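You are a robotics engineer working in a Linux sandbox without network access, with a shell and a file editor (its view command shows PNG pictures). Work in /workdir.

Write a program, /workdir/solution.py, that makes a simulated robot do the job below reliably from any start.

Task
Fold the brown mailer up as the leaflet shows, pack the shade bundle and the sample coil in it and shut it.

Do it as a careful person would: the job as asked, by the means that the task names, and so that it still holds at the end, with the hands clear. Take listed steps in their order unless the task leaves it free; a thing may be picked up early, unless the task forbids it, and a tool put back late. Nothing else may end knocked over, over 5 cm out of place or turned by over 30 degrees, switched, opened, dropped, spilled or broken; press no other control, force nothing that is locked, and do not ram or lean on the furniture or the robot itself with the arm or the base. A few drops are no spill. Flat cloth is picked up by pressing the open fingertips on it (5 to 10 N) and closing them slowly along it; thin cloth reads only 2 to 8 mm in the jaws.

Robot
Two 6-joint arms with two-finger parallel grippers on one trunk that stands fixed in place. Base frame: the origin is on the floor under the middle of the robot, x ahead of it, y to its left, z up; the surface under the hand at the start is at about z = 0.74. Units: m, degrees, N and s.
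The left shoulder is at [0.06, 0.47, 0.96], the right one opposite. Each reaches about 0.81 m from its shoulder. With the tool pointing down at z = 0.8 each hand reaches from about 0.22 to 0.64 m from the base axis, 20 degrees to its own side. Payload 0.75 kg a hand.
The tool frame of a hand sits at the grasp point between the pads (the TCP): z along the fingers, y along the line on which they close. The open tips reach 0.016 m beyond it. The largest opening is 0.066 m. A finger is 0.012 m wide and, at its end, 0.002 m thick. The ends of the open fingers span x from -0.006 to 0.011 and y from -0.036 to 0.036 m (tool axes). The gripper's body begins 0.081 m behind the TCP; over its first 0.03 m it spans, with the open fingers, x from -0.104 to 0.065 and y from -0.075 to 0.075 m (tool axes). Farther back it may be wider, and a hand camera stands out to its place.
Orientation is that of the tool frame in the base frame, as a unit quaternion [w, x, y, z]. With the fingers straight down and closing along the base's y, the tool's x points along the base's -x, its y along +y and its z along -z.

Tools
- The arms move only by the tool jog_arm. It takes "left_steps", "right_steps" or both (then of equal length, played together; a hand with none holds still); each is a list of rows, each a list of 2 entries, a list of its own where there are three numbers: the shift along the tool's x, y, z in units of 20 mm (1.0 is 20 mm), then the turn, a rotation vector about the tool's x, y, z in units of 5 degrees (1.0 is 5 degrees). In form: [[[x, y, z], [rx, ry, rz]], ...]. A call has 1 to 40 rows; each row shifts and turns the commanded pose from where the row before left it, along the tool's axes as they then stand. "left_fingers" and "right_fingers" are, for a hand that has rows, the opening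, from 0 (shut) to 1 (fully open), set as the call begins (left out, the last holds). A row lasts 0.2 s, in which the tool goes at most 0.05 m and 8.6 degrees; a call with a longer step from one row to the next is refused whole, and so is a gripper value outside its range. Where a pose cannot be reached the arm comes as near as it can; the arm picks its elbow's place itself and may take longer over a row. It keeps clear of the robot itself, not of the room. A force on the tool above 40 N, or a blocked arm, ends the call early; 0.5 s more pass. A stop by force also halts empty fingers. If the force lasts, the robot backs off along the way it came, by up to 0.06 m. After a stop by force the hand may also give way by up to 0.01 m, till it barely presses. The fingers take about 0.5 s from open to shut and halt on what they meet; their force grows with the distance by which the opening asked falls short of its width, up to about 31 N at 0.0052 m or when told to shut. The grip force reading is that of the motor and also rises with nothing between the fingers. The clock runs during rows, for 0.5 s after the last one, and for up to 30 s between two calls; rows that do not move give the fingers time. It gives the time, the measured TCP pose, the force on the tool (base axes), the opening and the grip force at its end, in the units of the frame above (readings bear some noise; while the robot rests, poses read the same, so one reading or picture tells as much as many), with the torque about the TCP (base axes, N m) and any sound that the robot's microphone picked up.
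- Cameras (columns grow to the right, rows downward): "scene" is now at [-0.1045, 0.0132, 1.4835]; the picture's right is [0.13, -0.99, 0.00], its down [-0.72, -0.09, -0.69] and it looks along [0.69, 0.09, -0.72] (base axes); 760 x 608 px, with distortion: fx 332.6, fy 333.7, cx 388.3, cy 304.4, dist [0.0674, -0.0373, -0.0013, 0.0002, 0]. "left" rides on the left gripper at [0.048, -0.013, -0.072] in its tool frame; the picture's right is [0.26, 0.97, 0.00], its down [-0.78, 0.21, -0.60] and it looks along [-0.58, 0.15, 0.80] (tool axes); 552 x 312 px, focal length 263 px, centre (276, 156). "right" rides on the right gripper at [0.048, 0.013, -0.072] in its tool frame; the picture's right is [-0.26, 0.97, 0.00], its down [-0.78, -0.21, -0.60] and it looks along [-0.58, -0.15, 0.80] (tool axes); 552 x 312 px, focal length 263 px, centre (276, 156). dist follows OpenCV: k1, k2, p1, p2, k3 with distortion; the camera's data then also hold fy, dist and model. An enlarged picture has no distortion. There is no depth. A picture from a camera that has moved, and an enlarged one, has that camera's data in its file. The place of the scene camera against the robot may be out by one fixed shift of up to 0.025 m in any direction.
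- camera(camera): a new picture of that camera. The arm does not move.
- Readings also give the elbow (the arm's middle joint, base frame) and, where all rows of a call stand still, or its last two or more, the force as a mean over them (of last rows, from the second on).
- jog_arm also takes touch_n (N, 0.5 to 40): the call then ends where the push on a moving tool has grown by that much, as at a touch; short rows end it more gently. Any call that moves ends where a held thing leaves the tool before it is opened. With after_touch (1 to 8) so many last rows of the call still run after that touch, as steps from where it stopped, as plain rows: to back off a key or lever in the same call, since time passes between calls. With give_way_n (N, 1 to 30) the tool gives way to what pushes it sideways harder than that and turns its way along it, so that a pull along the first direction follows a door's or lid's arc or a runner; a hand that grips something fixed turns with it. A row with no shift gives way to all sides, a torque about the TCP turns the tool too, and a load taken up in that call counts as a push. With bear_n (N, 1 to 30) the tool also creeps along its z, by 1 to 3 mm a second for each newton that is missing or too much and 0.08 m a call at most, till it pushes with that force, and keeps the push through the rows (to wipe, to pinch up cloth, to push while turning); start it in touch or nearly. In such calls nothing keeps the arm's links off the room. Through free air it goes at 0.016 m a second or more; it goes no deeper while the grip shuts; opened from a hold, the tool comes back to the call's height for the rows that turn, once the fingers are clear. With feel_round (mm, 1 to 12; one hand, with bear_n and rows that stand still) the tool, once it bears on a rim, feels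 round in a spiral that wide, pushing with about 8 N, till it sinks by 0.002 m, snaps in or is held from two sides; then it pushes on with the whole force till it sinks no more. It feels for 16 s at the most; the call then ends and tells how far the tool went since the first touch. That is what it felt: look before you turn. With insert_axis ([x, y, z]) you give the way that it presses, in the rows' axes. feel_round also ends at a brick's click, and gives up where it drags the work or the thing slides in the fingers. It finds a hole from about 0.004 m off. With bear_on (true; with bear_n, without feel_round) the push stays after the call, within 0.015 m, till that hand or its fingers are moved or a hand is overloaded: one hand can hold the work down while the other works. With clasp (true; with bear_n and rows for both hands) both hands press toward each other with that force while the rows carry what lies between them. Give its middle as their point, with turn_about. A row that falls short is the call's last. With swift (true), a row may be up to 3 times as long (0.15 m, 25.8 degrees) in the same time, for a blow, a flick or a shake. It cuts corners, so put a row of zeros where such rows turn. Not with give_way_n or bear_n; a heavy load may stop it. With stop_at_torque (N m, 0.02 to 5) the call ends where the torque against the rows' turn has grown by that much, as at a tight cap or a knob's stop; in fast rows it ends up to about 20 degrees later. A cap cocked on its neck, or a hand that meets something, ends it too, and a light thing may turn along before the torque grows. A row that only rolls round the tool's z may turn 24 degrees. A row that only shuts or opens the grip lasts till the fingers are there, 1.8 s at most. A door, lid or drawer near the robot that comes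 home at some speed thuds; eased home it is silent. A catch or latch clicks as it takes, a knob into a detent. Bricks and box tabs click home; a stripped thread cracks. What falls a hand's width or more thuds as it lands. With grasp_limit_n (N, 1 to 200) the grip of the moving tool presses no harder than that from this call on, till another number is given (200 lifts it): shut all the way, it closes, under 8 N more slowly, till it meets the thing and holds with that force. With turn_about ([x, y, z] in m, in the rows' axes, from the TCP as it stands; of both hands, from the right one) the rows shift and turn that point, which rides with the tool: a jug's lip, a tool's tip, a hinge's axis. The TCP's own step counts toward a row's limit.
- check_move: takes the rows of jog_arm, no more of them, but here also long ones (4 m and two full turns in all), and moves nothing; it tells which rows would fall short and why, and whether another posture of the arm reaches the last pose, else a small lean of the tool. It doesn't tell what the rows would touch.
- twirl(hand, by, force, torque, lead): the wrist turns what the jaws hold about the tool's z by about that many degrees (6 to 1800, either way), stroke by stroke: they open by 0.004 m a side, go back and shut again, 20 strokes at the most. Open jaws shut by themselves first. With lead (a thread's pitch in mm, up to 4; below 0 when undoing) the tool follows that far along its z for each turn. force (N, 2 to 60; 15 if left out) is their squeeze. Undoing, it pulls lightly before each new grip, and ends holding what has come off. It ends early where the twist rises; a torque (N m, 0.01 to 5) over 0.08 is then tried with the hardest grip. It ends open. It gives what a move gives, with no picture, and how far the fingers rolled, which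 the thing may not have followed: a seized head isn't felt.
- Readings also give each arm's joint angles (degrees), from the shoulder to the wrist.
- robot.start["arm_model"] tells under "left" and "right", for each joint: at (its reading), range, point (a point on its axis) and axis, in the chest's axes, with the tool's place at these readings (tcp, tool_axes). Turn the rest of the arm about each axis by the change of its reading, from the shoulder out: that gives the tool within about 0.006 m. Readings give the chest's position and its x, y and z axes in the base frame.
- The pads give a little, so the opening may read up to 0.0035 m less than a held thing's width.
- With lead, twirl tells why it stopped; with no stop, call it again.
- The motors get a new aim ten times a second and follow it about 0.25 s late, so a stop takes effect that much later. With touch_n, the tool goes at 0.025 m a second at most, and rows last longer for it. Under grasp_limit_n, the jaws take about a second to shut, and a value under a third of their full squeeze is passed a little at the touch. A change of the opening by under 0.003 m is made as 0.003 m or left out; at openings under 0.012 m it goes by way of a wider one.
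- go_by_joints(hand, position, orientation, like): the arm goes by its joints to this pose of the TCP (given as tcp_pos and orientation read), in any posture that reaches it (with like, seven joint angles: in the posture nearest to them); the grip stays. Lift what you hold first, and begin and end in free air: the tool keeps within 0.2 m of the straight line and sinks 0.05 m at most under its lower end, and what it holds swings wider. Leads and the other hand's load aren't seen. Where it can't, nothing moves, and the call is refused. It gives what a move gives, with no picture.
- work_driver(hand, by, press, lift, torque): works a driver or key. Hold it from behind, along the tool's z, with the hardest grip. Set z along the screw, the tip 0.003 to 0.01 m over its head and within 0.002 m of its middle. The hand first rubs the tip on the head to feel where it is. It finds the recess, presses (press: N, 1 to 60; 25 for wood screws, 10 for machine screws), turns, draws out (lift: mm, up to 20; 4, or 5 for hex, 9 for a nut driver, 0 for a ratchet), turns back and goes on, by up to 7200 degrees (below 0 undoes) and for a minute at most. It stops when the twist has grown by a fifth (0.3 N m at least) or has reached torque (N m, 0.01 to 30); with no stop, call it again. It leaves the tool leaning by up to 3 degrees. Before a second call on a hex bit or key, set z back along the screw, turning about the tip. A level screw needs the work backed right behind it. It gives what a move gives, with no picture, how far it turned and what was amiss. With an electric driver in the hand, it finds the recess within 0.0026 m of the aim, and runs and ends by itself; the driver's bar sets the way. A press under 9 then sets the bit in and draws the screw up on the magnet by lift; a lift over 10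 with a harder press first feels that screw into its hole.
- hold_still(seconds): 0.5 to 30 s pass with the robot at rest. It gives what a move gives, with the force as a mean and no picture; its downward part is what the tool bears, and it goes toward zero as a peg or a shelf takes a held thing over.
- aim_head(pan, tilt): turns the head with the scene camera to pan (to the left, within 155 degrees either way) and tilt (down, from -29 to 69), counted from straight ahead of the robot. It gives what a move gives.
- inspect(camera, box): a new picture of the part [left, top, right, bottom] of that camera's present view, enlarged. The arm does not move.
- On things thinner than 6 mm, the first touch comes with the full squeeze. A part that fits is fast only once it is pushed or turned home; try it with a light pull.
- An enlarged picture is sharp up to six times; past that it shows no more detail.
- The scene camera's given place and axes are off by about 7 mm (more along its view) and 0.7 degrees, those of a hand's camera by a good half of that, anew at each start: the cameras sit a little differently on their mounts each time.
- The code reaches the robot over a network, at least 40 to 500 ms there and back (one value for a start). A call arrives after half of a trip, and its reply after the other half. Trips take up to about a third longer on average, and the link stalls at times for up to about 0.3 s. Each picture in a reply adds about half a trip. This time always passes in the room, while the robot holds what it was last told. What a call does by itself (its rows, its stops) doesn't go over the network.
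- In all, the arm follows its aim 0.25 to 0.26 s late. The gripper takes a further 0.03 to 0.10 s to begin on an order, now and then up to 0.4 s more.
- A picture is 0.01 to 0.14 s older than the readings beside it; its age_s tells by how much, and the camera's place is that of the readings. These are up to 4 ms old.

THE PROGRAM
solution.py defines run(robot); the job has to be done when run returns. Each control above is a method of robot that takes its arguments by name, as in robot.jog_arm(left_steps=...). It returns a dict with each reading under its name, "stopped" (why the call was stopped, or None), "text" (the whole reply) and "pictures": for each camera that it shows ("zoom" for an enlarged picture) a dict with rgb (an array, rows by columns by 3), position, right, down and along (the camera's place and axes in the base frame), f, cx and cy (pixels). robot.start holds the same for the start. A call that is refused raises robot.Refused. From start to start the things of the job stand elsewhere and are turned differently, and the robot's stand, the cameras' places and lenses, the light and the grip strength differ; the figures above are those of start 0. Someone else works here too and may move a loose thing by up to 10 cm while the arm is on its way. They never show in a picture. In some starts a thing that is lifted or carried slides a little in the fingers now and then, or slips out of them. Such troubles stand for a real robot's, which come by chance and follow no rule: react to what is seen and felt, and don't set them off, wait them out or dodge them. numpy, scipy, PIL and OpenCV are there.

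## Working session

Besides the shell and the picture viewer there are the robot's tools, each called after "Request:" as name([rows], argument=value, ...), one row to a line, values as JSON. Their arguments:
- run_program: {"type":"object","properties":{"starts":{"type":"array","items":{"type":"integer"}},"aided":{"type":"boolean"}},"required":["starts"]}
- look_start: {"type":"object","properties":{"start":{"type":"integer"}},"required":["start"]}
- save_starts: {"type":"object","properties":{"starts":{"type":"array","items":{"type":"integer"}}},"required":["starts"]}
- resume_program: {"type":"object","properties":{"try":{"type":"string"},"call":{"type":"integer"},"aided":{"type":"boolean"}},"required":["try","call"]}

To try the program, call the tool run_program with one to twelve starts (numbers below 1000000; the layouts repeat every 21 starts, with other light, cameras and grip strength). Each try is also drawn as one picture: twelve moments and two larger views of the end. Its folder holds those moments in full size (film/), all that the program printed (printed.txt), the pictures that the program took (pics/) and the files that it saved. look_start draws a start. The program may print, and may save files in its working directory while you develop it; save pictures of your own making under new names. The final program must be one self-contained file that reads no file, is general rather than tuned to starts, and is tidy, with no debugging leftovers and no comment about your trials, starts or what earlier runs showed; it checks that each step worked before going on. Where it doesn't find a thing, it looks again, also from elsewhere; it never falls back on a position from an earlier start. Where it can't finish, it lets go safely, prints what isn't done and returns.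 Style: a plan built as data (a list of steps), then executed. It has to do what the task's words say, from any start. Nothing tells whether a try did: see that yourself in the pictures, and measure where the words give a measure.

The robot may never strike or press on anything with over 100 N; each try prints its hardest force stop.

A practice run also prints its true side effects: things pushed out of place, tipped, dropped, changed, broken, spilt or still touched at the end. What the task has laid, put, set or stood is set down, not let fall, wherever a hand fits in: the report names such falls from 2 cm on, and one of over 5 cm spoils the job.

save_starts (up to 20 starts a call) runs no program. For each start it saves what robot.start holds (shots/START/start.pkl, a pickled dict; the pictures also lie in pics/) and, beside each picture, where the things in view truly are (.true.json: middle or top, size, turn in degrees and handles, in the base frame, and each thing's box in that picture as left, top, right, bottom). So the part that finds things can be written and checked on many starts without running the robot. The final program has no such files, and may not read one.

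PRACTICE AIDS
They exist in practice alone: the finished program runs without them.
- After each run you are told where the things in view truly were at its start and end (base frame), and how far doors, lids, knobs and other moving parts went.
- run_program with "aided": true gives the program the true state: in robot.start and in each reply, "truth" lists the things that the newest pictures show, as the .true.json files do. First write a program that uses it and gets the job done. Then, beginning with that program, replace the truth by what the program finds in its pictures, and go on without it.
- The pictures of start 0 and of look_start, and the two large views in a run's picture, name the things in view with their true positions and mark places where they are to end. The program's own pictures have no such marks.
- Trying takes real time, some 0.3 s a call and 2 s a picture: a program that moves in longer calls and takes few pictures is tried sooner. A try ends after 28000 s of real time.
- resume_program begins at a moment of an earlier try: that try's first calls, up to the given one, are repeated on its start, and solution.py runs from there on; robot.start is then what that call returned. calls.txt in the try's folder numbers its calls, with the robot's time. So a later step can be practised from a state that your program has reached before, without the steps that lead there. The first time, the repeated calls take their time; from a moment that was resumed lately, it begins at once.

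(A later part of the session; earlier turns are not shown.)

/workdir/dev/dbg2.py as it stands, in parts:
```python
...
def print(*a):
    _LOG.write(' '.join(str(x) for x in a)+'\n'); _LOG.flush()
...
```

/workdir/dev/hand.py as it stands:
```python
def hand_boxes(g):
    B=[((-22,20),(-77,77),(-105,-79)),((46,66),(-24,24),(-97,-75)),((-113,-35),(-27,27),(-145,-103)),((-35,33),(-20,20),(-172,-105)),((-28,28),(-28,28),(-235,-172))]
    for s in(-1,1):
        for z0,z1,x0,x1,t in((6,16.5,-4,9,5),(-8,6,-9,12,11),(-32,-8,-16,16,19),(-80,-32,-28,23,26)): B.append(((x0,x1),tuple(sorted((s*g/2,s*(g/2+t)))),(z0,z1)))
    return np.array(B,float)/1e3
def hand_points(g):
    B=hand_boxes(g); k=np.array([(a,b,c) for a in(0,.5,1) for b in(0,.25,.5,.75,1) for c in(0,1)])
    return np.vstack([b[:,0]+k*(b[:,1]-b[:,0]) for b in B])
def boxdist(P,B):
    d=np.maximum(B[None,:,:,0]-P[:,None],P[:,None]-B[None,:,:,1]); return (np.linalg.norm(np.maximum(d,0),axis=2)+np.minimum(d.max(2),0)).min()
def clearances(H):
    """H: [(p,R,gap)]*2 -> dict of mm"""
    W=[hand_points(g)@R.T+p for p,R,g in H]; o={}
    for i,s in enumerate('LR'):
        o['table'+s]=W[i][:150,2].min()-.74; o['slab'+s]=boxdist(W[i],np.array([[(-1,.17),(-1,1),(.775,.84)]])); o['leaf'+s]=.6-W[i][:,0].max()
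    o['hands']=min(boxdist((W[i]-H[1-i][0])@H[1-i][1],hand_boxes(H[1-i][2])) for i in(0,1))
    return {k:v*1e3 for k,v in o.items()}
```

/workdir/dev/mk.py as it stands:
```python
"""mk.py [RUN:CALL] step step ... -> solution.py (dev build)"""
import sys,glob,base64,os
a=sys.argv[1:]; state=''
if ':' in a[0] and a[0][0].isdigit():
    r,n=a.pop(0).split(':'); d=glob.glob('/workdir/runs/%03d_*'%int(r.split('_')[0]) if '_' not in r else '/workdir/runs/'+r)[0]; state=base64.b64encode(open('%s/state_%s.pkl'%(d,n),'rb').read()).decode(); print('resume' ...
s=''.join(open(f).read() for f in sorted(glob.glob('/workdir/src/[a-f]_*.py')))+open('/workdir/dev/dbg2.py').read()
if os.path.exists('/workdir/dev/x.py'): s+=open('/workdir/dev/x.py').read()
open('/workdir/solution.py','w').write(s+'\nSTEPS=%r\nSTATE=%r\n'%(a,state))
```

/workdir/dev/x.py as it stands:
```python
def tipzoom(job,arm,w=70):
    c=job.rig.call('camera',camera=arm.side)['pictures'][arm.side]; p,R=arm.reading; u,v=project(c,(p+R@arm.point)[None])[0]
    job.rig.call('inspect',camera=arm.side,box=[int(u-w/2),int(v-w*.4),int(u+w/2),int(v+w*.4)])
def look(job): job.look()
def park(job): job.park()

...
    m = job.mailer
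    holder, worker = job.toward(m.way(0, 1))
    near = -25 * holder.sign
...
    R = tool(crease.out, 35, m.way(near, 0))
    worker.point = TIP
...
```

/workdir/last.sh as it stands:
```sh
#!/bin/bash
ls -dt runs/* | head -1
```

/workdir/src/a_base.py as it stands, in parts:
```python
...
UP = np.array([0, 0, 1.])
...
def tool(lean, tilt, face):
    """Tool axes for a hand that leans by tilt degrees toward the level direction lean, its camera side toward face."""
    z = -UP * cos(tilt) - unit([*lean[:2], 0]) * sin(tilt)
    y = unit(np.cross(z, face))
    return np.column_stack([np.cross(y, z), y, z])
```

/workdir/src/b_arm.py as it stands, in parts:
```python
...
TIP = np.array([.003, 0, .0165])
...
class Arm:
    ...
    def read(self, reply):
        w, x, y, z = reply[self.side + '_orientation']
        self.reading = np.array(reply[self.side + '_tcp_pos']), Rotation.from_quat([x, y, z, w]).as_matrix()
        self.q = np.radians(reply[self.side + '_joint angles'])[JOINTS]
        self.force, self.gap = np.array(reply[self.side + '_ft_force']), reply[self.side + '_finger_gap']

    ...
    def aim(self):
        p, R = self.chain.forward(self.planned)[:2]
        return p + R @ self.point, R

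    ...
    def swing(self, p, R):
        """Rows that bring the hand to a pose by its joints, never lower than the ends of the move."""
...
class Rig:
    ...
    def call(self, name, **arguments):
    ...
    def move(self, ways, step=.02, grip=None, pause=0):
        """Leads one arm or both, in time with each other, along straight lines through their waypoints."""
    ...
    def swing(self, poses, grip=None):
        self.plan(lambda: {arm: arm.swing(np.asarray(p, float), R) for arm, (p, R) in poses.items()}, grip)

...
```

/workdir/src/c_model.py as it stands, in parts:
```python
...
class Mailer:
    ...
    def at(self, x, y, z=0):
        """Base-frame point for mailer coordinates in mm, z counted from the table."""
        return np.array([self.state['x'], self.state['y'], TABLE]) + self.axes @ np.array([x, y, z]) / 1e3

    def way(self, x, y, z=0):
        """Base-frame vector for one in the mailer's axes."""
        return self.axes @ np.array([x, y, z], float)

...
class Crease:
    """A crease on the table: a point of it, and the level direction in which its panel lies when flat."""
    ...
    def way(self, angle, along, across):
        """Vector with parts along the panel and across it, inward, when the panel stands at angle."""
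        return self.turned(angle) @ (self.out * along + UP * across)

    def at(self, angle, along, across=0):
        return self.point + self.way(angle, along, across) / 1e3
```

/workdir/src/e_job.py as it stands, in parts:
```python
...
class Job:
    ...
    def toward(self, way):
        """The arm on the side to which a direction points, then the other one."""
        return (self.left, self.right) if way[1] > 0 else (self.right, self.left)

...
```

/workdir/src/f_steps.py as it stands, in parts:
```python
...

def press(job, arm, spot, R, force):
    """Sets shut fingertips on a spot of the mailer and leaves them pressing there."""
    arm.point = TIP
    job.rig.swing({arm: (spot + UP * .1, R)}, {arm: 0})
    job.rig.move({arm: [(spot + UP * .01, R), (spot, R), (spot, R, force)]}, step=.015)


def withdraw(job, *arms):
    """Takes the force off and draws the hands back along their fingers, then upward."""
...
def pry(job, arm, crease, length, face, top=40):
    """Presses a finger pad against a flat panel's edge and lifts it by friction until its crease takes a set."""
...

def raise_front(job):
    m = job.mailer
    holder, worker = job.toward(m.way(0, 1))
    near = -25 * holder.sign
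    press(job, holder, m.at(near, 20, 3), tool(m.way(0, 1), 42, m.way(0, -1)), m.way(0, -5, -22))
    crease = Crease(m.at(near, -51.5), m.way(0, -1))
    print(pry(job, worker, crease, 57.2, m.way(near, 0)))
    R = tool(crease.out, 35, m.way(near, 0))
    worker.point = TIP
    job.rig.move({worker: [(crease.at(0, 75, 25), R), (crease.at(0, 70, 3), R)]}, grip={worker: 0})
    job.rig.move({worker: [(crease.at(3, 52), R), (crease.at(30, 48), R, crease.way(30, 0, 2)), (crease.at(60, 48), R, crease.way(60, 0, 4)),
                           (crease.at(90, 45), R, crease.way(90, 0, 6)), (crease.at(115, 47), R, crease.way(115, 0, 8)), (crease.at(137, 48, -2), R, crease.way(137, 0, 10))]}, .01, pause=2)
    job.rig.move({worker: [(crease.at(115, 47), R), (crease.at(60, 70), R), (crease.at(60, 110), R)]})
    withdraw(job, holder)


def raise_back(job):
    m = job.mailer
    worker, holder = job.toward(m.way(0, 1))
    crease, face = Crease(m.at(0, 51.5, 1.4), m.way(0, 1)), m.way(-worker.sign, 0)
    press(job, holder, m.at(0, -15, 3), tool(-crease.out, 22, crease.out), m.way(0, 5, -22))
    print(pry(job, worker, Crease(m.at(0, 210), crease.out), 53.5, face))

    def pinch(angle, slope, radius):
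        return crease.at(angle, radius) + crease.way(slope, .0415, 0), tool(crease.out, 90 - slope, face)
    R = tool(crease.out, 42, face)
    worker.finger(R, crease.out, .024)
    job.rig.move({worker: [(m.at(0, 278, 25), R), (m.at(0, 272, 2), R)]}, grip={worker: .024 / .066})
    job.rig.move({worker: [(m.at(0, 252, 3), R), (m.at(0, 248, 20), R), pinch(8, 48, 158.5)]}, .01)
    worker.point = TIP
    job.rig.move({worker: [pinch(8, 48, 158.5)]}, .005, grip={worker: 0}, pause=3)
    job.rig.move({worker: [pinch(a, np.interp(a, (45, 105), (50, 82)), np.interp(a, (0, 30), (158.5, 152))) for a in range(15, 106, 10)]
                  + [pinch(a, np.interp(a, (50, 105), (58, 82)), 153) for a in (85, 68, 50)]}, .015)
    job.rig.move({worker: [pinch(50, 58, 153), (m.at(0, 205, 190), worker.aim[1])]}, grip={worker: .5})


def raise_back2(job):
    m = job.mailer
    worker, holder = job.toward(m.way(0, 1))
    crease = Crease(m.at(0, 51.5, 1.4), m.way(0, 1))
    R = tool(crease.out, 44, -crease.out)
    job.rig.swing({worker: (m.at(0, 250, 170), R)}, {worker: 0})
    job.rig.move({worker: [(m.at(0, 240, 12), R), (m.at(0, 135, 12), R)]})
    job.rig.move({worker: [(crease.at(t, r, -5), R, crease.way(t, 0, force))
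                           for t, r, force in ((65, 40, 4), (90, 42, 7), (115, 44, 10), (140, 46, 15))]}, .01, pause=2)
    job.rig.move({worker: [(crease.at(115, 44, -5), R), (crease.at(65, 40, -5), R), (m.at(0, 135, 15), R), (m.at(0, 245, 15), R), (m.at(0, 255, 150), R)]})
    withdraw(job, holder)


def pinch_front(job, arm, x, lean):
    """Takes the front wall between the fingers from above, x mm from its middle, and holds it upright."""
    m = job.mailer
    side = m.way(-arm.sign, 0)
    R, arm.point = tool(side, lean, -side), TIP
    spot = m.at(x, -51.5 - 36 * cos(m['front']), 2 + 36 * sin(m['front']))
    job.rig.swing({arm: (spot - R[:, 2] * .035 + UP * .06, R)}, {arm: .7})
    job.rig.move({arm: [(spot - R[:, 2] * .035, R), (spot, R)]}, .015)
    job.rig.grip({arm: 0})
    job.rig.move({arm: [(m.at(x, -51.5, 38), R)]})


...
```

```bash
cd /workdir
cat >> dev/x.py <<'E'

def overfold(job):
    m = job.mailer
    holder, worker = job.toward(m.way(0, 1))
    near = -25 * holder.sign
    press(job, holder, m.at(near, 40, 3), tool(m.way(0, 1), 42, m.way(0, -1)), m.way(0, -5, -22))
    crease = Crease(m.at(near, -51.5,1.4), m.way(0, -1))
    R = tool(crease.out, 35, m.way(near, 0))
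    worker.point = TIP
    job.rig.swing({worker:(crease.at(60,110),R)},{worker:0})
    job.rig.move({worker: [(crease.at(55, 48), R)]})
    for top,f in((137,10),(147,13),(155,17),(163,24)):
        job.rig.move({worker: [(crease.at(90, 45,-2), R, crease.way(90, 0, 2)), (crease.at(115, 47,-2), R, crease.way(115, 0, 6)), (crease.at(top, 48, -2), R, crease.way(top, 0, f))]}, .01, pause=2)
        job.rig.move({worker: [(crease.at(115, 47), R), (crease.at(70, 48,-5), R)]},pause=3)
E
python3 dev/mk.py 42:66 look 'overfold!' look; tail -5 runs/042_start2/log.txt; grep -h "back wall turns" -r runs/047_start2/*.txt | head -3; grep -n "B=" runs/047_start2/log.txt | head -30
```

```text
resume runs/042_start2 66
== park
   saved 77
== look
[78] look M(357,-68,-9.2) F=70 B=17 Lid=78 T=-28 Lw=-1 Rw=-1
   saved 78
10:[74] l [ -3 238 52] e[-1 1 -2] F[-1 2 -3] M(357,-45,-4.3) F=70 B=8 Lid=7 T=19
11:[75] l [ -2 229 57] e[-2 -7 3] F[ 2 -5 1] M(357,-44,-4.0) F=70 B=7 Lid=8 T=31
12:[76] l [ -3 168 153] e[-3 -2 0] F[ 3 -4 0] M(357,-43,-4.0) F=70 B=49 Lid=3 T=5
13:[77] l [ 1 203 190] e[1 0 0] F[ 5 -2 -1] M(357,-43,-4.0) F=70 B=42 T=2
16:[78] l [ 0 248 170] e[-1 0 0] F[ 4 -2 -2] M(357,-43,-4.0) F=70 B=42 T=2
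17:[79] l [ -1 133 11] e[-1 0 -1] F[-4 1 3] M(357,-43,-4.0) F=70 B=49 T=2
18:[80] l [-9 18 32] e[-9 1 -2] F[-8 18 13] M(357,-43,-4.0) F=70 B=138 Lid=-45 T=2 Lbe=-6 Rbe=-6
19:[81] l [ -1 254 147] e[-1 1 -3] F[-1 -1 -3] M(357,-43,-4.0) F=70 B=67 Lid=-18 T=2 Lbe=-1 Rbe=-1
20:[82] r [ -2 -37 134] e[-1 -1 -2] F[-1 0 -4] M(358,-43,-4.0) F=69 B=66 Lid=-18 T=2 Lbe=-1 Rbe=-1
25:[84] look M(358,-43,-4.0) F=69 B=66 Lid=-18 T=2 Lbe=-1 Rbe=-1
28:[85] r [-28 -65 130] e[ 0 -1 -1] F[-3 -5 0] M(358,-43,-4.0) F=69 B=66 Lid=-18 T=2 Lbe=-1 Rbe=-1
29:[86] r [-27 -65 35] e[ 1 -1 0] F[1 0 1] M(358,-43,-4.0) F=69 B=66 Lid=-18 T=2 Lbe=-1 Rbe=-1
30:[87] r [-27 -52 36] e[0 2 1] F[0 1 5] M(356,-53,-3.7) F=88 B=64 Lid=-18 T=2 Lbe=-1 Rbe=-1
31:[88] r [-27 -51 37] e[ 0 -2 -1] F[-2 -5 2] M(357,-45,-3.7) F=89 B=63 Lid=-18 T=2 Lbe=-1 Rbe=-1
32:[89] r [-27 -53 37] e[ 1 -2 -1] F[ 6 -4 2] M(370,1,-89.4) F=90 B=63 Lid=-18 T=2 Lbe=-1 Rbe=-1
33:[90] r [-26 -54 35] e[ 1 -2 -3] F[ 6 -4 1] M(370,1,-89.4) F=73 B=63 Lid=-18 T=2 Lbe=-1 Rbe=-1
34:[91] r [-27 -54 138] e[ 1 -3 -2] F[-1 0 -4] M(370,1,-89.4) F=72 B=63 Lid=-18 T=2 Lbe=-1 Rbe=-1
39:[93] look M(370,1,-89.4) F=72 B=63 Lid=-18 T=2 Lbe=-1 Rbe=-1
42:[94] r [ 64 -63 124] e[ 1 0 -1] F[ 4 -3 2] M(370,1,-89.4) F=72 B=63 Lid=-18 T=2 Lbe=-1 Rbe=-1
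43:[95] r [ 44 -63 35] e[ 2 0 -1] F[ 4 -2 3] M(370,1,-89.4) F=72 B=63 Lid=-18 T=2 Lbe=-1 Rbe=-1
44:[96] r [ 44 -52 36] e[0 2 0] F[ 3 -1 2] M(362,2,-90.0) F=90 B=62 Lid=-19 T=2 Lbe=-1 Rbe=-1
45:[97] r [ 44 -52 37] e[ 1 -1 -1] F[ 4 -4 3] M(370,2,-89.7) F=90 B=62 Lid=-19 T=2 Lbe=-1 Rbe=-1
46:[98] r [ 44 -53 36] e[ 1 0 -2] F[-2 1 11] M(371,1,-89.7) F=90 B=62 Lid=-19 T=2 Lbe=-1 Rbe=-1
49:[99] look M(371,1,-89.7) F=90 B=62 Lid=-19 T=2 Lbe=-1 Rbe=-1
52:[100] l [-174 -77 106] e[ 0 -1 -1] F[0 1 2] M(371,1,-89.7) F=90 B=62 Lid=-19 T=2 Lbe=-1 Rbe=-1
53:[101] l [-166 -77 26] e[-1 0 -1] F[-3 -3 3] M(371,1,-89.7) F=90 B=62 Lid=-19 T=2 Lbe=-1 Rbe=-1
54:[102] l [-125 -78 26] e[-1 -1 -1] F[-2 -2 2] M(371,1,-89.7) F=90 B=62 Lid=-19 T=2 Lbe=-1 Rbe=-1
55:[103] l [-125 -55 27] e[ 0 -3 -1] F[-3 -4 3] M(371,1,-89.7) F=90 B=62 Lid=-19 T=2 Lfe=9 Lbe=-1 Rbe=-1
56:[104] l [-119 -38 27] e[-1 -2 -1] F[-2 -5 3] M(371,1,-90.0) F=90 B=62 Lid=-19 T=2 Lfe=33 Lbe=-1 Rbe=-1
57:[105] l [-108 -26 28] e[-1 -1 0] F[-3 -5 2] M(371,0,-90.3) F=90 B=62 Lid=-19 T=2 Lfe=63 Lbe=-1 Rbe=-1
```

Request:
resume_program(try="runs/042_start2", call=66, aided=true)

```text
start 2: the program ran to its end; ended at 220 s after 14 calls; force stops 0; side effects: mailer is still touched; picture: runs/050_start2/film.png
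truly, at the start (base frame, m): brown mailer middle [0.341, -0.035, 0.741], turned -90.0 degrees; shade bundle middle [0.622, -0.321, 0.748], turned -50.0 degrees; brown mailer inside top [0.345, -0.035, 0.743], turned -90.0 degrees; sample coil middle [0.448, 0.323, 0.749], turned 30.0 degrees; brown mailer right inner wall middle [0.342, -0.223, 0.741], turned to -0.0 degrees (shut 90.0, open 0.0); brown mailer right wall top middle [0.342, -0.191, 0.741], turned to -0.0 degrees (shut 90.0, open 0.0); brown mailer right outer wall middle [0.342, -0.158, 0.741], turned to -0.0 degrees (shut 90.0, open 0.0); brown mailer right back ear middle [0.421, -0.147, 0.741], turned to 0.0 degrees (shut 90.0, open 0.0); brown mailer left wall top middle [0.341, 0.121, 0.741], turned to -0.0 degrees (shut 90.0, open 0.0); brown mailer right front ear middle [0.262, -0.147, 0.741], turned to -0.0 degrees (shut 90.0, open 0.0); brown mailer left inner wall middle [0.341, 0.153, 0.741], turned to -0.0 degrees (shut 90.0, open 0.0); brown mailer left outer wall middle [0.341, 0.088, 0.741], turned to -0.0 degrees (shut 90.0, open 0.0); brown mailer left front ear middle [0.262, 0.077, 0.741], turned to -0.0 degrees (shut 90.0, open 0.0); brown mailer left back ear middle [0.421, 0.078, 0.741], turned to 0.0 degrees (shut 90.0, open 0.0); brown mailer right lid wing middle [0.502, -0.138, 0.741], turned to 0.0 degrees (shut 90.0, open 0.0); brown mailer back wall middle [0.423, -0.035, 0.741], turned to -0.0 degrees (shut 90.0, open 0.0)
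truly, at the end (base frame, m): brown mailer middle [0.357, -0.046, 0.741], turned -4.0 degrees; shade bundle middle [0.622, -0.321, 0.748], turned -50.0 degrees; brown mailer inside top [0.358, -0.042, 0.743], turned -4.0 degrees; sample coil middle [0.448, 0.323, 0.749], turned 30.0 degrees; brown mailer back wall middle [0.363, 0.035, 0.741], turned to 0.0 degrees (shut 90.0, open 0.0); brown mailer front wall middle [0.354, -0.097, 0.771], turned to 91.0 degrees (shut 90.0, open 0.0); brown mailer left front ear middle [0.246, -0.104, 0.77], turned to -39.2 degrees (shut 90.0, open 0.0); brown mailer left back ear middle [0.251, 0.041, 0.742], turned to 0.1 degrees (shut 90.0, open 0.0); brown mailer lid middle [0.368, 0.114, 0.742], turned to -0.0 degrees (shut 90.0, open 0.0); brown mailer left outer wall middle [0.235, -0.038, 0.742], turned to 0.1 degrees (shut 90.0, open 0.0); brown mailer left lid wing middle [0.265, 0.121, 0.742], turned to 0.1 degrees (shut 90.0, open 0.0); brown mailer right front ear middle [0.46, -0.119, 0.77], turned to -39.2 degrees (shut 90.0, open 0.0); brown mailer left wall top middle [0.202, -0.035, 0.742], turned to -0.0 degrees (shut 90.0, open 0.0); brown mailer right back ear middle [0.475, 0.025, 0.742], turned to 0.1 degrees (shut 90.0, open 0.0); brown mailer right outer wall middle [0.48, -0.055, 0.742], turned to 0.0 degrees (shut 90.0, open 0.0); brown mailer right lid wing middle [0.472, 0.107, 0.742], turned to 0.1 degrees (shut 90.0, open 0.0)
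truly, parts that move: brown mailer right inner wall turns from 90 (shut) to 0 (open) degrees: -0 at the start, -0 to -0 on the way, -0 at the end; brown mailer right wall top turns from 90 (shut) to 0 (open) degrees: -0 at the start, -0 to -0 on the way, -0 at the end; brown mailer right outer wall turns from 90 (shut) to 0 (open) degrees: -0 at the start, -0 to -0 on the way, 0 at the end; brown mailer right back ear turns from 90 (shut) to 0 (open) degrees: 0 at the start, 0 to 0.1 on the way, 0.1 at the end; brown mailer left wall top turns from 90 (shut) to 0 (open) degrees: -0 at the start, -0 to -0 on the way, -0 at the end; brown mailer right front ear turns from 90 (shut) to 0 (open) degrees: -0 at the start, -78.9 to -0 on the way, -39.2 at the end; brown mailer left inner wall turns from 90 (shut) to 0 (open) degrees: -0 at the start, -0 to -0 on the way, -0 at the end; brown mailer left outer wall turns from 90 (shut) to 0 (open) degrees: -0 at the start, -0 to 0.1 on the way, 0.1 at the end
```

```bash
cd /workdir; cat $(./last.sh)/log.txt
```

```text
== look
[67] look M(357,-45,-4.0) F=72 Lfe=-1 Rfe=-1
   saved 67
== overfold
[68] l [-28 40 103] e[-3 0 0] F[-4 3 3] M(357,-45,-4.0) F=72 Lfe=-1 Rfe=-1
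[69] l [-27 40 6] e[-2 -1 3] F[ 1 2 18] M(357,-46,-4.0) F=72 Lfe=-1 Rfe=-1
[70] r [ -26 -108 95] e[-1 -2 -1] F[-1 -1 -3] M(357,-46,-4.0) F=72 Lfe=-1 Rfe=-1
[71] r [-26 -80 41] e[-1 -2 0] F[-3 -3 2] M(357,-46,-4.0) F=72 Lfe=-1 Rfe=-1
[72] r [-28 -18 33] e[-3 -1 -2] F[-3 -9 6] M(357,-46,-4.0) F=137 Lfe=-5 Rfe=-5
[73] r [-25 -72 43] e[ 0 -1 -2] F[ 3 4 -2] M(357,-46,-4.0) F=76
[74] r [-29 -13 28] e[-4 -2 -1] F[ -4 -12 11] M(357,-46,-4.0) F=145 Lfe=-22 Rfe=-22
[75] r [-25 -74 43] e[ 1 -2 -2] F[ 4 4 -4] M(357,-46,-4.0) F=81 Lfe=-9 Rfe=-9
[76] r [-29 -11 23] e[-4 -3 -1] F[ -4 -14 19] M(357,-46,-4.0) F=153 Lfe=-46 Rfe=-46
[77] r [-25 -72 44] e[ 0 -1 -1] F[ 3 4 -3] M(357,-46,-4.0) F=86 Lfe=-28 Rfe=-28
[78] r [-30 -11 15] e[-5 -6 -2] F[ -9 -22 28] M(357,-46,-4.0) F=162 Lfe=-79 Rfe=-79
[79] r [-25 -72 44] e[ 0 -1 -1] F[ 3 4 -3] M(357,-46,-4.0) F=91 Lfe=-39 Rfe=-39
   saved 79
== look
[80] look M(357,-46,-4.0) F=91 Lfe=-39 Rfe=-39
   saved 80
```

```bash
cd /workdir
python3 - <<'E'
s=open('src/f_steps.py').read()
s=s.replace("press(job, holder, m.at(near, 20, 3), tool(m.way(0, 1), 42, m.way(0, -1)), m.way(0, -5, -22))\n    crease = Crease(m.at(near, -51.5), m.way(0, -1))",
"press(job, holder, m.at(near, 35, 3), tool(m.way(0, 1), 42, m.way(0, -1)), m.way(0, -5, -22))\n    crease = Crease(m.at(near, -51.5), m.way(0, -1))")
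s=s.replace("(crease.at(137, 48, -2), R, crease.way(137, 0, 10))]}, .01, pause=2)","(crease.at(137, 48, -2), R, crease.way(137, 0, 10)), (crease.at(154, 47, -3), R, crease.way(154, 0, 17))]}, .01, pause=2)")
s=s.replace("job.rig.move({worker: [(crease.at(115, 47), R), (crease.at(60, 70), R), (crease.at(60, 110), R)]})","job.rig.move({worker: [(crease.at(130, 47, -2), R), (crease.at(100, 47, -2), R), (crease.at(65, 50, -4), R), (crease.at(65, 110), R)]})")
s=s.replace("press(job, holder, m.at(0, -15, 3), tool(-crease.out, 22, crease.out), m.way(0, 5, -22))","press(job, holder, m.at(0, -22, 3), tool(-crease.out, 12, crease.out), m.way(0, 5, -22))")
s=s.replace("((65, 40, 4), (90, 42, 7), (115, 44, 10), (140, 46, 15))","((65, 40, 4), (90, 42, 7), (115, 44, 10), (140, 44, 14), (160, 42, 24))")
s=s.replace("job.rig.move({worker: [(crease.at(115, 44, -5), R), (crease.at(65, 40, -5), R),","job.rig.move({worker: [(crease.at(135, 44, -5), R), (crease.at(105, 44, -5), R), (crease.at(65, 40, -5), R),")
open('src/f_steps.py','w').write(s)
E
python3 dev/mk.py begin calibrate 'assume(job,x=.36,y=-.045,yaw=0)' raise_front 'assume(job,front=86)' raise_back raise_back2; python3 dev/fake.py 2 c | cut -c1-250
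python3 dev/mk.py 35:55 'raise_front!' 'raise_back!' 'raise_back2!' park look
```

```text
== begin
    
   saved 4
== calibrate
cal 1 [0. 0.] [array([0., 0., 0., 0., 0., 0.]), array([0., 0., 0., 0., 0., 0.])]
    
   saved 30
== assume(job,x=.36,y=-.045,yaw=0)
    
   saved 30
== raise_front
True
    hands=7@35 lim2r=21@35 tableL=14@32 ~B_l=1@32 ~F_r=0@38 ~base_l=-1@32 ~base_r=4@34
   saved 40
== assume(job,front=86)
    
   saved 40
== raise_back
True
    lim2l=24@50 ~F_r=-10@42 ~Lid_l=4@44 ~T_l=-1@48 ~base_r=1@42
   saved 51
== raise_back2
    hands=16@54 tableL=17@53 ~F_r=-10@52 ~Lid_l=6@53 ~T_l=6@53 ~base_r=1@52
   saved 56
resume runs/035_start2 55
```

```bash
cd /workdir; python3 - <<'E'
s=open('src/f_steps.py').read()
s=s.replace("press(job, holder, m.at(0, -22, 3), tool(-crease.out, 12, crease.out), m.way(0, 5, -22))","press(job, holder, m.at(0, -4, 3), tool(-crease.out, 18, crease.out), m.way(0, 5, -22))")
i=s.index("    job.rig.move({worker: [(crease.at(t, r, -5), R, crease.way(t, 0, force))"); j=s.index("def pinch_front")
s=s[:i]+'''    job.rig.move({worker: [(crease.at(t, r, -5), R, crease.way(t, 0, force)) for t, r, force in ((65, 40, 4), (90, 42, 7), (112, 44, 10), (130, 44, 13))]}, .01)
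    lean = holder.aim[1]
    job.rig.move({worker: [(crease.at(t, 44, -5), R, crease.way(t + 10, 0, force)) for t, force in ((133, 14), (137, 15), (145, 17), (160, 24))],
                  holder: [(m.at(0, -4, 5), lean), (m.at(0, -28, 72), lean), (m.at(0, -80, 85), lean), (m.at(0, -110, 110), lean)]}, .01, pause=2)
    job.rig.move({worker: [(crease.at(135, 44, -5), R), (crease.at(105, 44, -5), R), (crease.at(65, 40, -5), R), (m.at(0, 135, 15), R), (m.at(0, 245, 15), R), (m.at(0, 255, 150), R)]})


'''+s[j:]
open('src/f_steps.py','w').write(s)
E
python3 dev/mk.py begin calibrate 'assume(job,x=.36,y=-.045,yaw=0)' raise_front 'assume(job,front=86)' raise_back raise_back2; python3 dev/fake.py 2 c | cut -c1-250 | tail -9
python3 dev/mk.py 35:55 'raise_front!' 'raise_back!' 'raise_back2!!' park look
```

```text
    
   saved 40
== raise_back
True
    hands=36@42 lim2l=24@50 ~F_r=1@42 ~Lid_l=4@44 ~T_l=-1@48 ~base_r=1@42
   saved 51
== raise_back2
    hands=22@55 tableL=17@53 ~F_r=1@52 ~Lid_l=6@53 ~T_l=6@53 ~base_r=1@52
   saved 56
resume runs/035_start2 55
```

Request:
resume_program(try="runs/035_start2", call=55, aided=true)

```text
start 2: the program ran to its end; ended at 266 s after 40 calls; force stops 0; side effects: none; picture: runs/051_start2/film.png
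truly, at the start (base frame, m): brown mailer middle [0.341, -0.035, 0.741], turned -90.0 degrees; shade bundle middle [0.622, -0.321, 0.748], turned -50.0 degrees; brown mailer inside top [0.345, -0.035, 0.743], turned -90.0 degrees; sample coil middle [0.448, 0.323, 0.749], turned 30.0 degrees; brown mailer right inner wall middle [0.342, -0.223, 0.741], turned to -0.0 degrees (shut 90.0, open 0.0); brown mailer right wall top middle [0.342, -0.191, 0.741], turned to -0.0 degrees (shut 90.0, open 0.0); brown mailer right outer wall middle [0.342, -0.158, 0.741], turned to -0.0 degrees (shut 90.0, open 0.0); brown mailer right back ear middle [0.421, -0.147, 0.741], turned to 0.0 degrees (shut 90.0, open 0.0); brown mailer left wall top middle [0.341, 0.121, 0.741], turned to -0.0 degrees (shut 90.0, open 0.0); brown mailer right front ear middle [0.262, -0.147, 0.741], turned to -0.0 degrees (shut 90.0, open 0.0); brown mailer left inner wall middle [0.341, 0.153, 0.741], turned to -0.0 degrees (shut 90.0, open 0.0); brown mailer left outer wall middle [0.341, 0.088, 0.741], turned to -0.0 degrees (shut 90.0, open 0.0); brown mailer left front ear middle [0.262, 0.077, 0.741], turned to -0.0 degrees (shut 90.0, open 0.0); brown mailer left back ear middle [0.421, 0.078, 0.741], turned to 0.0 degrees (shut 90.0, open 0.0); brown mailer right lid wing middle [0.502, -0.138, 0.741], turned to 0.0 degrees (shut 90.0, open 0.0); brown mailer back wall middle [0.423, -0.035, 0.741], turned to -0.0 degrees (shut 90.0, open 0.0)
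truly, at the end (base frame, m): brown mailer middle [0.354, -0.133, 0.741], turned -3.0 degrees; shade bundle middle [0.622, -0.321, 0.748], turned -50.0 degrees; brown mailer inside top [0.354, -0.129, 0.743], turned -3.0 degrees; sample coil middle [0.448, 0.323, 0.749], turned 30.0 degrees; brown mailer front wall middle [0.351, -0.191, 0.77], turned to 78.0 degrees (shut 90.0, open 0.0); brown mailer left front ear middle [0.24, -0.193, 0.767], turned to -21.1 degrees (shut 90.0, open 0.0); brown mailer right front ear middle [0.462, -0.204, 0.767], turned to -21.1 degrees (shut 90.0, open 0.0); brown mailer tuck flap middle [0.362, 0.032, 0.886], turned to 1.3 degrees (shut 90.0, open 0.0); brown mailer left outer wall middle [0.231, -0.128, 0.742], turned to 0.0 degrees (shut 90.0, open 0.0); brown mailer right outer wall middle [0.477, -0.139, 0.742], turned to 0.0 degrees (shut 90.0, open 0.0); brown mailer back wall middle [0.357, -0.066, 0.766], turned to 57.4 degrees (shut 90.0, open 0.0); brown mailer lid middle [0.359, -0.017, 0.829], turned to -8.6 degrees (shut 90.0, open 0.0); brown mailer right wall top middle [0.51, -0.141, 0.742], turned to 0.1 degrees (shut 90.0, open 0.0); brown mailer left back ear middle [0.245, -0.062, 0.765], turned to 0.1 degrees (shut 90.0, open 0.0); brown mailer left lid wing middle [0.256, -0.012, 0.829], turned to 0.1 degrees (shut 90.0, open 0.0); brown mailer right back ear middle [0.469, -0.072, 0.765], turned to 0.1 degrees (shut 90.0, open 0.0)
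truly, parts that move: brown mailer right inner wall turns from 90 (shut) to 0 (open) degrees: -0 at the start, -0 to -0 on the way, 0 at the end; brown mailer right wall top turns from 90 (shut) to 0 (open) degrees: -0 at the start, -0 to 0.1 on the way, 0.1 at the end; brown mailer right outer wall turns from 90 (shut) to 0 (open) degrees: -0 at the start, -0 to 0.1 on the way, 0 at the end; brown mailer right back ear turns from 90 (shut) to 0 (open) degrees: 0 at the start, 0 to 0.1 on the way, 0.1 at the end; brown mailer left wall top turns from 90 (shut) to 0 (open) degrees: -0 at the start, -0 to -0 on the way, -0 at the end; brown mailer right front ear turns from 90 (shut) to 0 (open) degrees: -0 at the start, -33.7 to 0.1 on the way, -21.1 at the end; brown mailer left inner wall turns from 90 (shut) to 0 (open) degrees: -0 at the start, -0 to -0 on the way, -0 at the end; brown mailer left outer wall turns from 90 (shut) to 0 (open) degrees: -0 at the start, -0 to 0.3 on the way, 0 at the end
```

```bash
cd /workdir; cat $(./last.sh)/log.txt
```

```text
== raise_front
[56] l [-28 36 102] e[-3 1 -1] F[-4 3 3] M(356,-44,-4.3) 
[57] l [-28 34 6] e[-2 -2 3] F[ 1 4 20] M(357,-45,-4.0) 
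[58] r [ -28 -121 39] e[-1 -2 -1] F[-3 -5 2] M(357,-45,-4.0) 
[59] r [ -27 -108 -1] e[-1 -1 -1] F[ -3 -15 6] M(357,-45,-4.0) 
[60] r [-28 -98 34] e[ 0 -4 -3] F[ -5 -23 6] M(357,-45,-3.7) F=37
[61] r [ -25 -114 52] e[ 2 -1 -1] F[ 4 5 -3] M(357,-45,-3.7) F=14
True
[62] r [ -27 -121 2] e[ 0 -1 -1] F[-2 -2 2] M(357,-45,-3.7) F=14
[63] r [-30 -12 25] e[-4 -2 2] F[ -5 -16 18] M(357,-45,-3.7) F=149 Lfe=-34 Rfe=-34
[64] r [-27 -97 99] e[ 0 -1 -1] F[ 3 4 -2] M(357,-45,-3.7) F=79 Lfe=-21 Rfe=-21
[65] l [-27 69 126] e[-1 0 -1] F[ 0 1 -4] M(357,-45,-3.7) F=79 Lfe=-21 Rfe=-21
   saved 65
== raise_back
[66] r [ -2 -4 102] e[-1 0 -1] F[-3 -4 0] M(357,-45,-3.7) F=79 Lfe=-21 Rfe=-21
[67] r [-2 -3 4] e[-1 0 1] F[ 3 0 16] M(357,-45,-3.7) F=79 Lfe=-21 Rfe=-21
[68] l [ 1 275 39] e[-1 -1 -1] F[ 0 -2 2] M(357,-45,-3.7) F=79 Lfe=-21 Rfe=-21
[69] l [ 0 261 0] e[-2 -3 0] F[-6 15 10] M(357,-45,-3.7) F=79 Lfe=-21 Rfe=-21
[70] l [ -1 254 33] e[-1 1 -2] F[-4 16 3] M(357,-46,-4.0) F=79 Lid=3 T=29 Lfe=-21 Rfe=-21
[71] l [ 0 273 50] e[ 0 1 -1] F[ 4 -4 -2] M(357,-46,-4.0) F=79 T=10 Lfe=-21 Rfe=-21
True
[72] l [ -2 274 2] e[-2 0 0] F[-2 1 2] M(357,-46,-4.0) F=79 T=10 Lfe=-21 Rfe=-21
[73] l [ -1 241 51] e[-1 3 -3] F[-1 2 -4] M(357,-46,-4.0) F=79 B=8 Lid=7 T=14 Lfe=-21 Rfe=-21
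[74] l [ -1 230 56] e[-2 -7 2] F[ 2 -5 1] M(356,-45,-4.0) F=79 B=6 Lid=8 T=28 Lfe=-21 Rfe=-21
[75] l [ -1 170 152] e[-3 -2 -2] F[ 6 -5 -2] M(355,-44,-4.0) F=79 B=48 Lid=4 T=6 Lfe=-21 Rfe=-21
[76] l [ 1 205 189] e[-1 0 -1] F[ 5 -3 -1] M(355,-44,-4.0) F=79 B=42 T=2 Lfe=-21 Rfe=-21
   saved 76
== raise_back2
[77] l [ 1 250 170] e[-2 0 0] F[ 5 -2 -1] M(355,-44,-4.0) F=79 B=42 T=2 Lfe=-21 Rfe=-21
[78] l [ 0 240 12] e[-2 0 0] F[-3 1 3] M(355,-44,-4.0) F=79 B=42 T=2 Lfe=-21 Rfe=-21
[79] l [ -1 135 11] e[-3 0 -1] F[-3 2 3] M(355,-44,-4.0) F=79 B=49 T=2 Lfe=-21 Rfe=-21
[80] l [-4 69 37] e[-5 -4 2] F[-4 5 2] M(355,-44,-4.0) F=79 B=73 Lid=3 T=2 Lfe=-21 Rfe=-21
[81] l [-7 51 43] e[-8 -6 0] F[-4 7 2] M(355,-44,-4.0) F=79 B=97 Lid=1 T=2 Lfe=-21 Rfe=-21
[82] l [-1 42 42] e[-2 2 -2] F[-5 14 6] M(355,-44,-4.0) F=79 B=108 Lid=-10 T=2 Lfe=-21 Rfe=-21
[83] l [ 6 36 35] e[ 5 9 -3] F[-4 18 9] M(355,-44,-4.0) F=79 B=118 Lid=-28 T=2 Lfe=-21 Rfe=-21
[84] l [-14 67 30] e[-19 -6 -7] F[-3 3 1] r [ 4 43 5] e[ 1 -1 0] F[-1 -1 -3] M(352,-92,-0.6 t1) F=78 B=80 Lid=-9 T=1 Lfe=-21 Rfe=-21
[85] l [-15 99 25] e[-20 -4 -10] F[-3 4 3] r [ 0 52 71] e[-1 -1 -1] F[ 3 4 -2] M(352,-125,-0.3) F=78 B=69 Lid=-9 T=1 Lfe=-21 Rfe=-21
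[86] l [-16 101 17] e[-20 -1 -14] F[-2 5 2] r [-2 4 84] e[ 0 0 -1] F[ 4 4 -2] M(352,-128,-0.6) F=78 B=67 Lid=-9 T=1 Lfe=-21 Rfe=-21
[87] l [-15 104 4] e[-19 7 -17] F[-9 14 15] r [ -4 -25 109] e[ 0 0 -1] F[ 4 4 -1] M(352,-129,-0.6) F=78 B=64 Lid=-9 T=1 Lfe=-21 Rfe=-21
[88] l [ -3 114 34] e[-2 1 -2] F[ 4 -5 -4] M(354,-133,-2.8 t2) F=78 B=63 Lid=-9 T=1 Lfe=-21 Rfe=-21
[89] l [ -2 134 44] e[-1 0 -1] F[ 4 -5 -4] M(354,-133,-2.8) F=78 B=62 Lid=-9 T=1 Lfe=-21 Rfe=-21
[90] l [ -1 163 34] e[ 0 1 -1] F[ 5 -3 -4] M(354,-133,-2.8) F=78 B=57 Lid=-9 T=1 Lfe=-21 Rfe=-21
[91] l [ 1 225 14] e[-1 1 -1] F[ 4 -2 -3] M(354,-133,-2.8) F=78 B=57 Lid=-9 T=1 Lfe=-21 Rfe=-21
[92] l [ 3 335 13] e[-2 1 -2] F[ 3 -1 -4] M(354,-133,-2.8) F=78 B=57 Lid=-9 T=1 Lfe=-21 Rfe=-21
[93] l [ 2 345 148] e[-2 1 -2] F[-1 0 -4] M(354,-133,-2.8) F=78 B=57 Lid=-9 T=1 Lfe=-21 Rfe=-21
   saved 93
== park
   saved 94
== look
[95] look M(354,-133,-2.8) F=78 B=57 Lid=-9 T=1 Lfe=-21 Rfe=-21
   saved 95
```

```bash
cd /workdir; python3 - <<'E'
s=open('dev/x.py').read()
i=s.index("    for top,f in((137")
s=s[:i]+'''    def down(top,f): return [(crease.at(90, 45,-2), R, crease.way(90, 0, 2)), (crease.at(115, 47,-2), R, crease.way(115, 0, 6)), (crease.at(top, 48, -2), R, crease.way(top, 0, f))]
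    up=[(crease.at(115, 47), R), (crease.at(62, 48,-5), R)]
    job.rig.move({worker: down(137,10)}, .01, pause=2); job.rig.move({worker: up},pause=3)
    job.rig.move({worker: down(137,10)}, .01, pause=2); job.rig.call('hold_still',seconds=30); job.rig.move({worker:[]} if 0 else {worker:[(*worker.aim,worker.push)]}); job.rig.move({worker: up},pause=3)
    job.rig.call('hold_still',seconds=30); job.rig.move({worker:[worker.aim]})
    job.rig.move({worker: (down(137,10)+up)*5},.02,pause=3)
    job.rig.call('hold_still',seconds=30); job.rig.move({worker:[worker.aim]})
'''
open('dev/x.py','w').write(s)
E
python3 dev/mk.py 42:66 look 'overfold!' look
```

```text
resume runs/042_start2 66
```

Request:
resume_program(try="runs/042_start2", call=66, aided=true)

```text
start 2: the program ran to its end; ended at 318 s after 18 calls; force stops 0; side effects: mailer is still touched; picture: runs/052_start2/film.png
truly, at the start (base frame, m): brown mailer middle [0.341, -0.035, 0.741], turned -90.0 degrees; shade bundle middle [0.622, -0.321, 0.748], turned -50.0 degrees; brown mailer inside top [0.345, -0.035, 0.743], turned -90.0 degrees; sample coil middle [0.448, 0.323, 0.749], turned 30.0 degrees; brown mailer right inner wall middle [0.342, -0.223, 0.741], turned to -0.0 degrees (shut 90.0, open 0.0); brown mailer right wall top middle [0.342, -0.191, 0.741], turned to -0.0 degrees (shut 90.0, open 0.0); brown mailer right outer wall middle [0.342, -0.158, 0.741], turned to -0.0 degrees (shut 90.0, open 0.0); brown mailer right back ear middle [0.421, -0.147, 0.741], turned to 0.0 degrees (shut 90.0, open 0.0); brown mailer left wall top middle [0.341, 0.121, 0.741], turned to -0.0 degrees (shut 90.0, open 0.0); brown mailer right front ear middle [0.262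, -0.147, 0.741], turned to -0.0 degrees (shut 90.0, open 0.0); brown mailer left inner wall middle [0.341, 0.153, 0.741], turned to -0.0 degrees (shut 90.0, open 0.0); brown mailer left outer wall middle [0.341, 0.088, 0.741], turned to -0.0 degrees (shut 90.0, open 0.0); brown mailer left front ear middle [0.262, 0.077, 0.741], turned to -0.0 degrees (shut 90.0, open 0.0); brown mailer left back ear middle [0.421, 0.078, 0.741], turned to 0.0 degrees (shut 90.0, open 0.0); brown mailer right lid wing middle [0.502, -0.138, 0.741], turned to 0.0 degrees (shut 90.0, open 0.0); brown mailer back wall middle [0.423, -0.035, 0.741], turned to -0.0 degrees (shut 90.0, open 0.0)
truly, at the end (base frame, m): brown mailer middle [0.357, -0.046, 0.741], turned -4.0 degrees; shade bundle middle [0.622, -0.321, 0.748], turned -50.0 degrees; brown mailer inside top [0.357, -0.042, 0.743], turned -4.0 degrees; sample coil middle [0.448, 0.323, 0.749], turned 30.0 degrees; brown mailer back wall middle [0.363, 0.035, 0.741], turned to 0.0 degrees (shut 90.0, open 0.0); brown mailer front wall middle [0.353, -0.101, 0.771], turned to 82.9 degrees (shut 90.0, open 0.0); brown mailer left back ear middle [0.25, 0.041, 0.742], turned to 0.1 degrees (shut 90.0, open 0.0); brown mailer left front ear middle [0.241, -0.094, 0.769], turned to -0.8 degrees (shut 90.0, open 0.0); brown mailer left outer wall middle [0.234, -0.038, 0.742], turned to 0.1 degrees (shut 90.0, open 0.0); brown mailer lid middle [0.368, 0.114, 0.742], turned to -0.0 degrees (shut 90.0, open 0.0); brown mailer left lid wing middle [0.265, 0.121, 0.742], turned to 0.1 degrees (shut 90.0, open 0.0); brown mailer left wall top middle [0.201, -0.036, 0.742], turned to -0.0 degrees (shut 90.0, open 0.0); brown mailer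 right front ear middle [0.465, -0.109, 0.769], turned to -0.8 degrees (shut 90.0, open 0.0); brown mailer right back ear middle [0.475, 0.025, 0.742], turned to 0.1 degrees (shut 90.0, open 0.0); brown mailer right outer wall middle [0.48, -0.055, 0.742], turned to 0.0 degrees (shut 90.0, open 0.0); brown mailer right lid wing middle [0.471, 0.107, 0.742], turned to 0.1 degrees (shut 90.0, open 0.0)
truly, parts that move: brown mailer right inner wall turns from 90 (shut) to 0 (open) degrees: -0 at the start, -0 to -0 on the way, -0 at the end; brown mailer right wall top turns from 90 (shut) to 0 (open) degrees: -0 at the start, -0 to -0 on the way, -0 at the end; brown mailer right outer wall turns from 90 (shut) to 0 (open) degrees: -0 at the start, -0 to -0 on the way, 0 at the end; brown mailer right back ear turns from 90 (shut) to 0 (open) degrees: 0 at the start, 0 to 0.1 on the way, 0.1 at the end; brown mailer left wall top turns from 90 (shut) to 0 (open) degrees: -0 at the start, -0 to -0 on the way, -0 at the end; brown mailer right front ear turns from 90 (shut) to 0 (open) degrees: -0 at the start, -9.1 to -0 on the way, -0.8 at the end; brown mailer left inner wall turns from 90 (shut) to 0 (open) degrees: -0 at the start, -0 to -0 on the way, -0 at the end; brown mailer left outer wall turns from 90 (shut) to 0 (open) degrees: -0 at the start, -0 to 0.1 on the way, 0.1 at the end
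```

```bash
cd /workdir; cat $(./last.sh)/log.txt
```

```text
== look
[67] look M(357,-45,-4.0) F=72 Lfe=-1 Rfe=-1
   saved 67
== overfold
[68] l [-28 40 103] e[-3 0 0] F[-4 3 3] M(357,-45,-4.0) F=72 Lfe=-1 Rfe=-1
[69] l [-28 39 6] e[-3 -2 3] F[ 2 4 19] M(357,-46,-4.0) F=72 Lfe=-1 Rfe=-1
[70] r [ -26 -108 95] e[-1 -2 -2] F[ 0 0 -2] M(357,-46,-4.0) F=72 Lfe=-1 Rfe=-1
[71] r [-25 -80 41] e[ 0 -2 0] F[-2 -3 2] M(357,-46,-4.0) F=72 Lfe=-1 Rfe=-1
[72] r [-29 -17 33] e[-4 -1 -3] F[ -3 -10 6] M(357,-46,-4.0) F=138 Lfe=-5 Rfe=-5
[73] r [-25 -78 40] e[ 0 -1 -2] F[ 4 4 -3] M(357,-46,-4.0) F=76
[74] r [-29 -18 33] e[-4 -1 -2] F[-2 -8 6] M(357,-46,-4.0) F=137 Lfe=-4 Rfe=-4
[76] r [-29 -16 32] e[-4 0 -4] F[-1 -6 4] M(357,-46,-3.7) F=139 Lfe=-9 Rfe=-9
[77] r [-25 -78 40] e[ 0 -1 -1] F[ 3 3 -3] M(357,-46,-3.7) F=83
[79] r [-25 -79 42] e[ 0 -2 1] F[ 1 2 -2] M(357,-46,-4.0) F=83
[80] r [-30 -31 44] e[-5 46 2] F[-3 -6 1] M(357,-46,-4.0) F=116
[81] r [-24 -78 41] e[1 0 0] F[ 3 4 -2] M(357,-46,-4.0) F=83
[83] r [-24 -79 43] e[ 1 -1 2] F[ 1 1 -2] M(357,-46,-4.0) F=83
   saved 83
== look
[84] look M(357,-46,-4.0) F=83
   saved 84
```

```bash
cd /workdir
python3 - <<'E'
s=open('src/c_model.py').read()
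s=s.replace('''        return self.point + self.way(angle, along, across) / 1e3
''','''        return self.point + self.way(angle, along, across) / 1e3

    def angle(self, point):
        return np.degrees(np.arctan2((point - self.point) @ UP, (point - self.point) @ self.out))
''')
open('src/c_model.py','w').write(s)
s=open('src/f_steps.py').read()
i=s.index("def raise_front"); j=s.index("def raise_back(")
s=s[:i]+'''def bend(job, arm, crease, R, arc, seconds):
    """Pushes a wall through an arc of (angle, force), harder if it falls short, and holds it so that the crease sets."""
    job.rig.move({arm: [(crease.at(t, 47, -3), R, crease.way(t, 0, force)) for t, force in arc]}, .01, pause=2)
    top, force = arc[-1]
    while crease.angle(arm.tip) < top - 7 and force < 27:
        force += 3
        job.rig.move({arm: [(crease.at(top, 47, -3), R, crease.way(top, 0, force))]}, pause=2)
    job.rig.call('hold_still', seconds=seconds)
    job.rig.move({arm: [(crease.at(t, 47, -3), R) for t in (125, 100, 66)]})


def raise_front(job):
    m = job.mailer
    holder, worker = job.toward(m.way(0, 1))
    near = -25 * holder.sign
    press(job, holder, m.at(near, 25, 3), tool(m.way(0, 1), 42, m.way(0, -1)), m.way(0, -5, -22))
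    print(pry(job, worker, Crease(m.at(near, -51.5), m.way(0, -1)), 57.2, m.way(near, 0)))
    crease = Crease(m.at(near, -51.5, 1.4), m.way(0, -1))
    R = tool(crease.out, 35, m.way(near, 0))
    worker.point = TIP
    job.rig.move({worker: [(crease.at(0, 75, 25), R), (crease.at(0, 70, 1.5), R), (crease.at(2, 52), R)]}, .012, grip={worker: 0})
    bend(job, worker, crease, R, ((30, 2), (60, 4), (90, 6), (115, 8), (142, 12)), 20)
    job.rig.move({worker: [(crease.at(66, 110), R)]})
    withdraw(job, holder)


'''+s[j:]
s=s.replace("press(job, holder, m.at(0, -4, 3), tool(-crease.out, 18, crease.out), m.way(0, 5, -22))","press(job, holder, m.at(0, -17, 3), tool(-crease.out, 22, crease.out), m.way(0, 5, -22), m.way(0, .025))")
s=s.replace('''def press(job, arm, spot, R, force):
    """Sets shut fingertips on a spot of the mailer and leaves them pressing there."""
    arm.point = TIP
    job.rig.swing({arm: (spot + UP * .1, R)}, {arm: 0})
    job.rig.move({arm: [(spot + UP * .01, R), (spot, R), (spot, R, force)]}, step=.015)''','''def press(job, arm, spot, R, force, aside=0):
    """Sets shut fingertips on a spot of the mailer, coming down aside of it, and leaves them pressing there."""
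    arm.point = TIP
    job.rig.swing({arm: (spot + aside + UP * .1, R)}, {arm: 0})
    job.rig.move({arm: [(spot + aside + UP * .01, R), (spot + UP * .006, R), (spot, R), (spot, R, force)]}, step=.015)''')
i=s.index("    job.rig.move({worker: [(crease.at(t, r, -5), R, crease.way(t, 0, force))"); j=s.index("def pinch_front")
s=s[:i]+'''    bend(job, worker, crease, R, ((65, 4), (90, 7), (112, 11), (130, 16), (141, 19), (152, 24)), 30)
    job.rig.move({worker: [(m.at(0, 135, 15), R), (m.at(0, 245, 15), R), (m.at(0, 255, 150), R)]})
    withdraw(job, holder)


'''+s[j:]
open('src/f_steps.py','w').write(s)
E
python3 dev/mk.py 35:55 'raise_front!' 'raise_back!' 'raise_back2!' park look
```

```text
resume runs/035_start2 55
```

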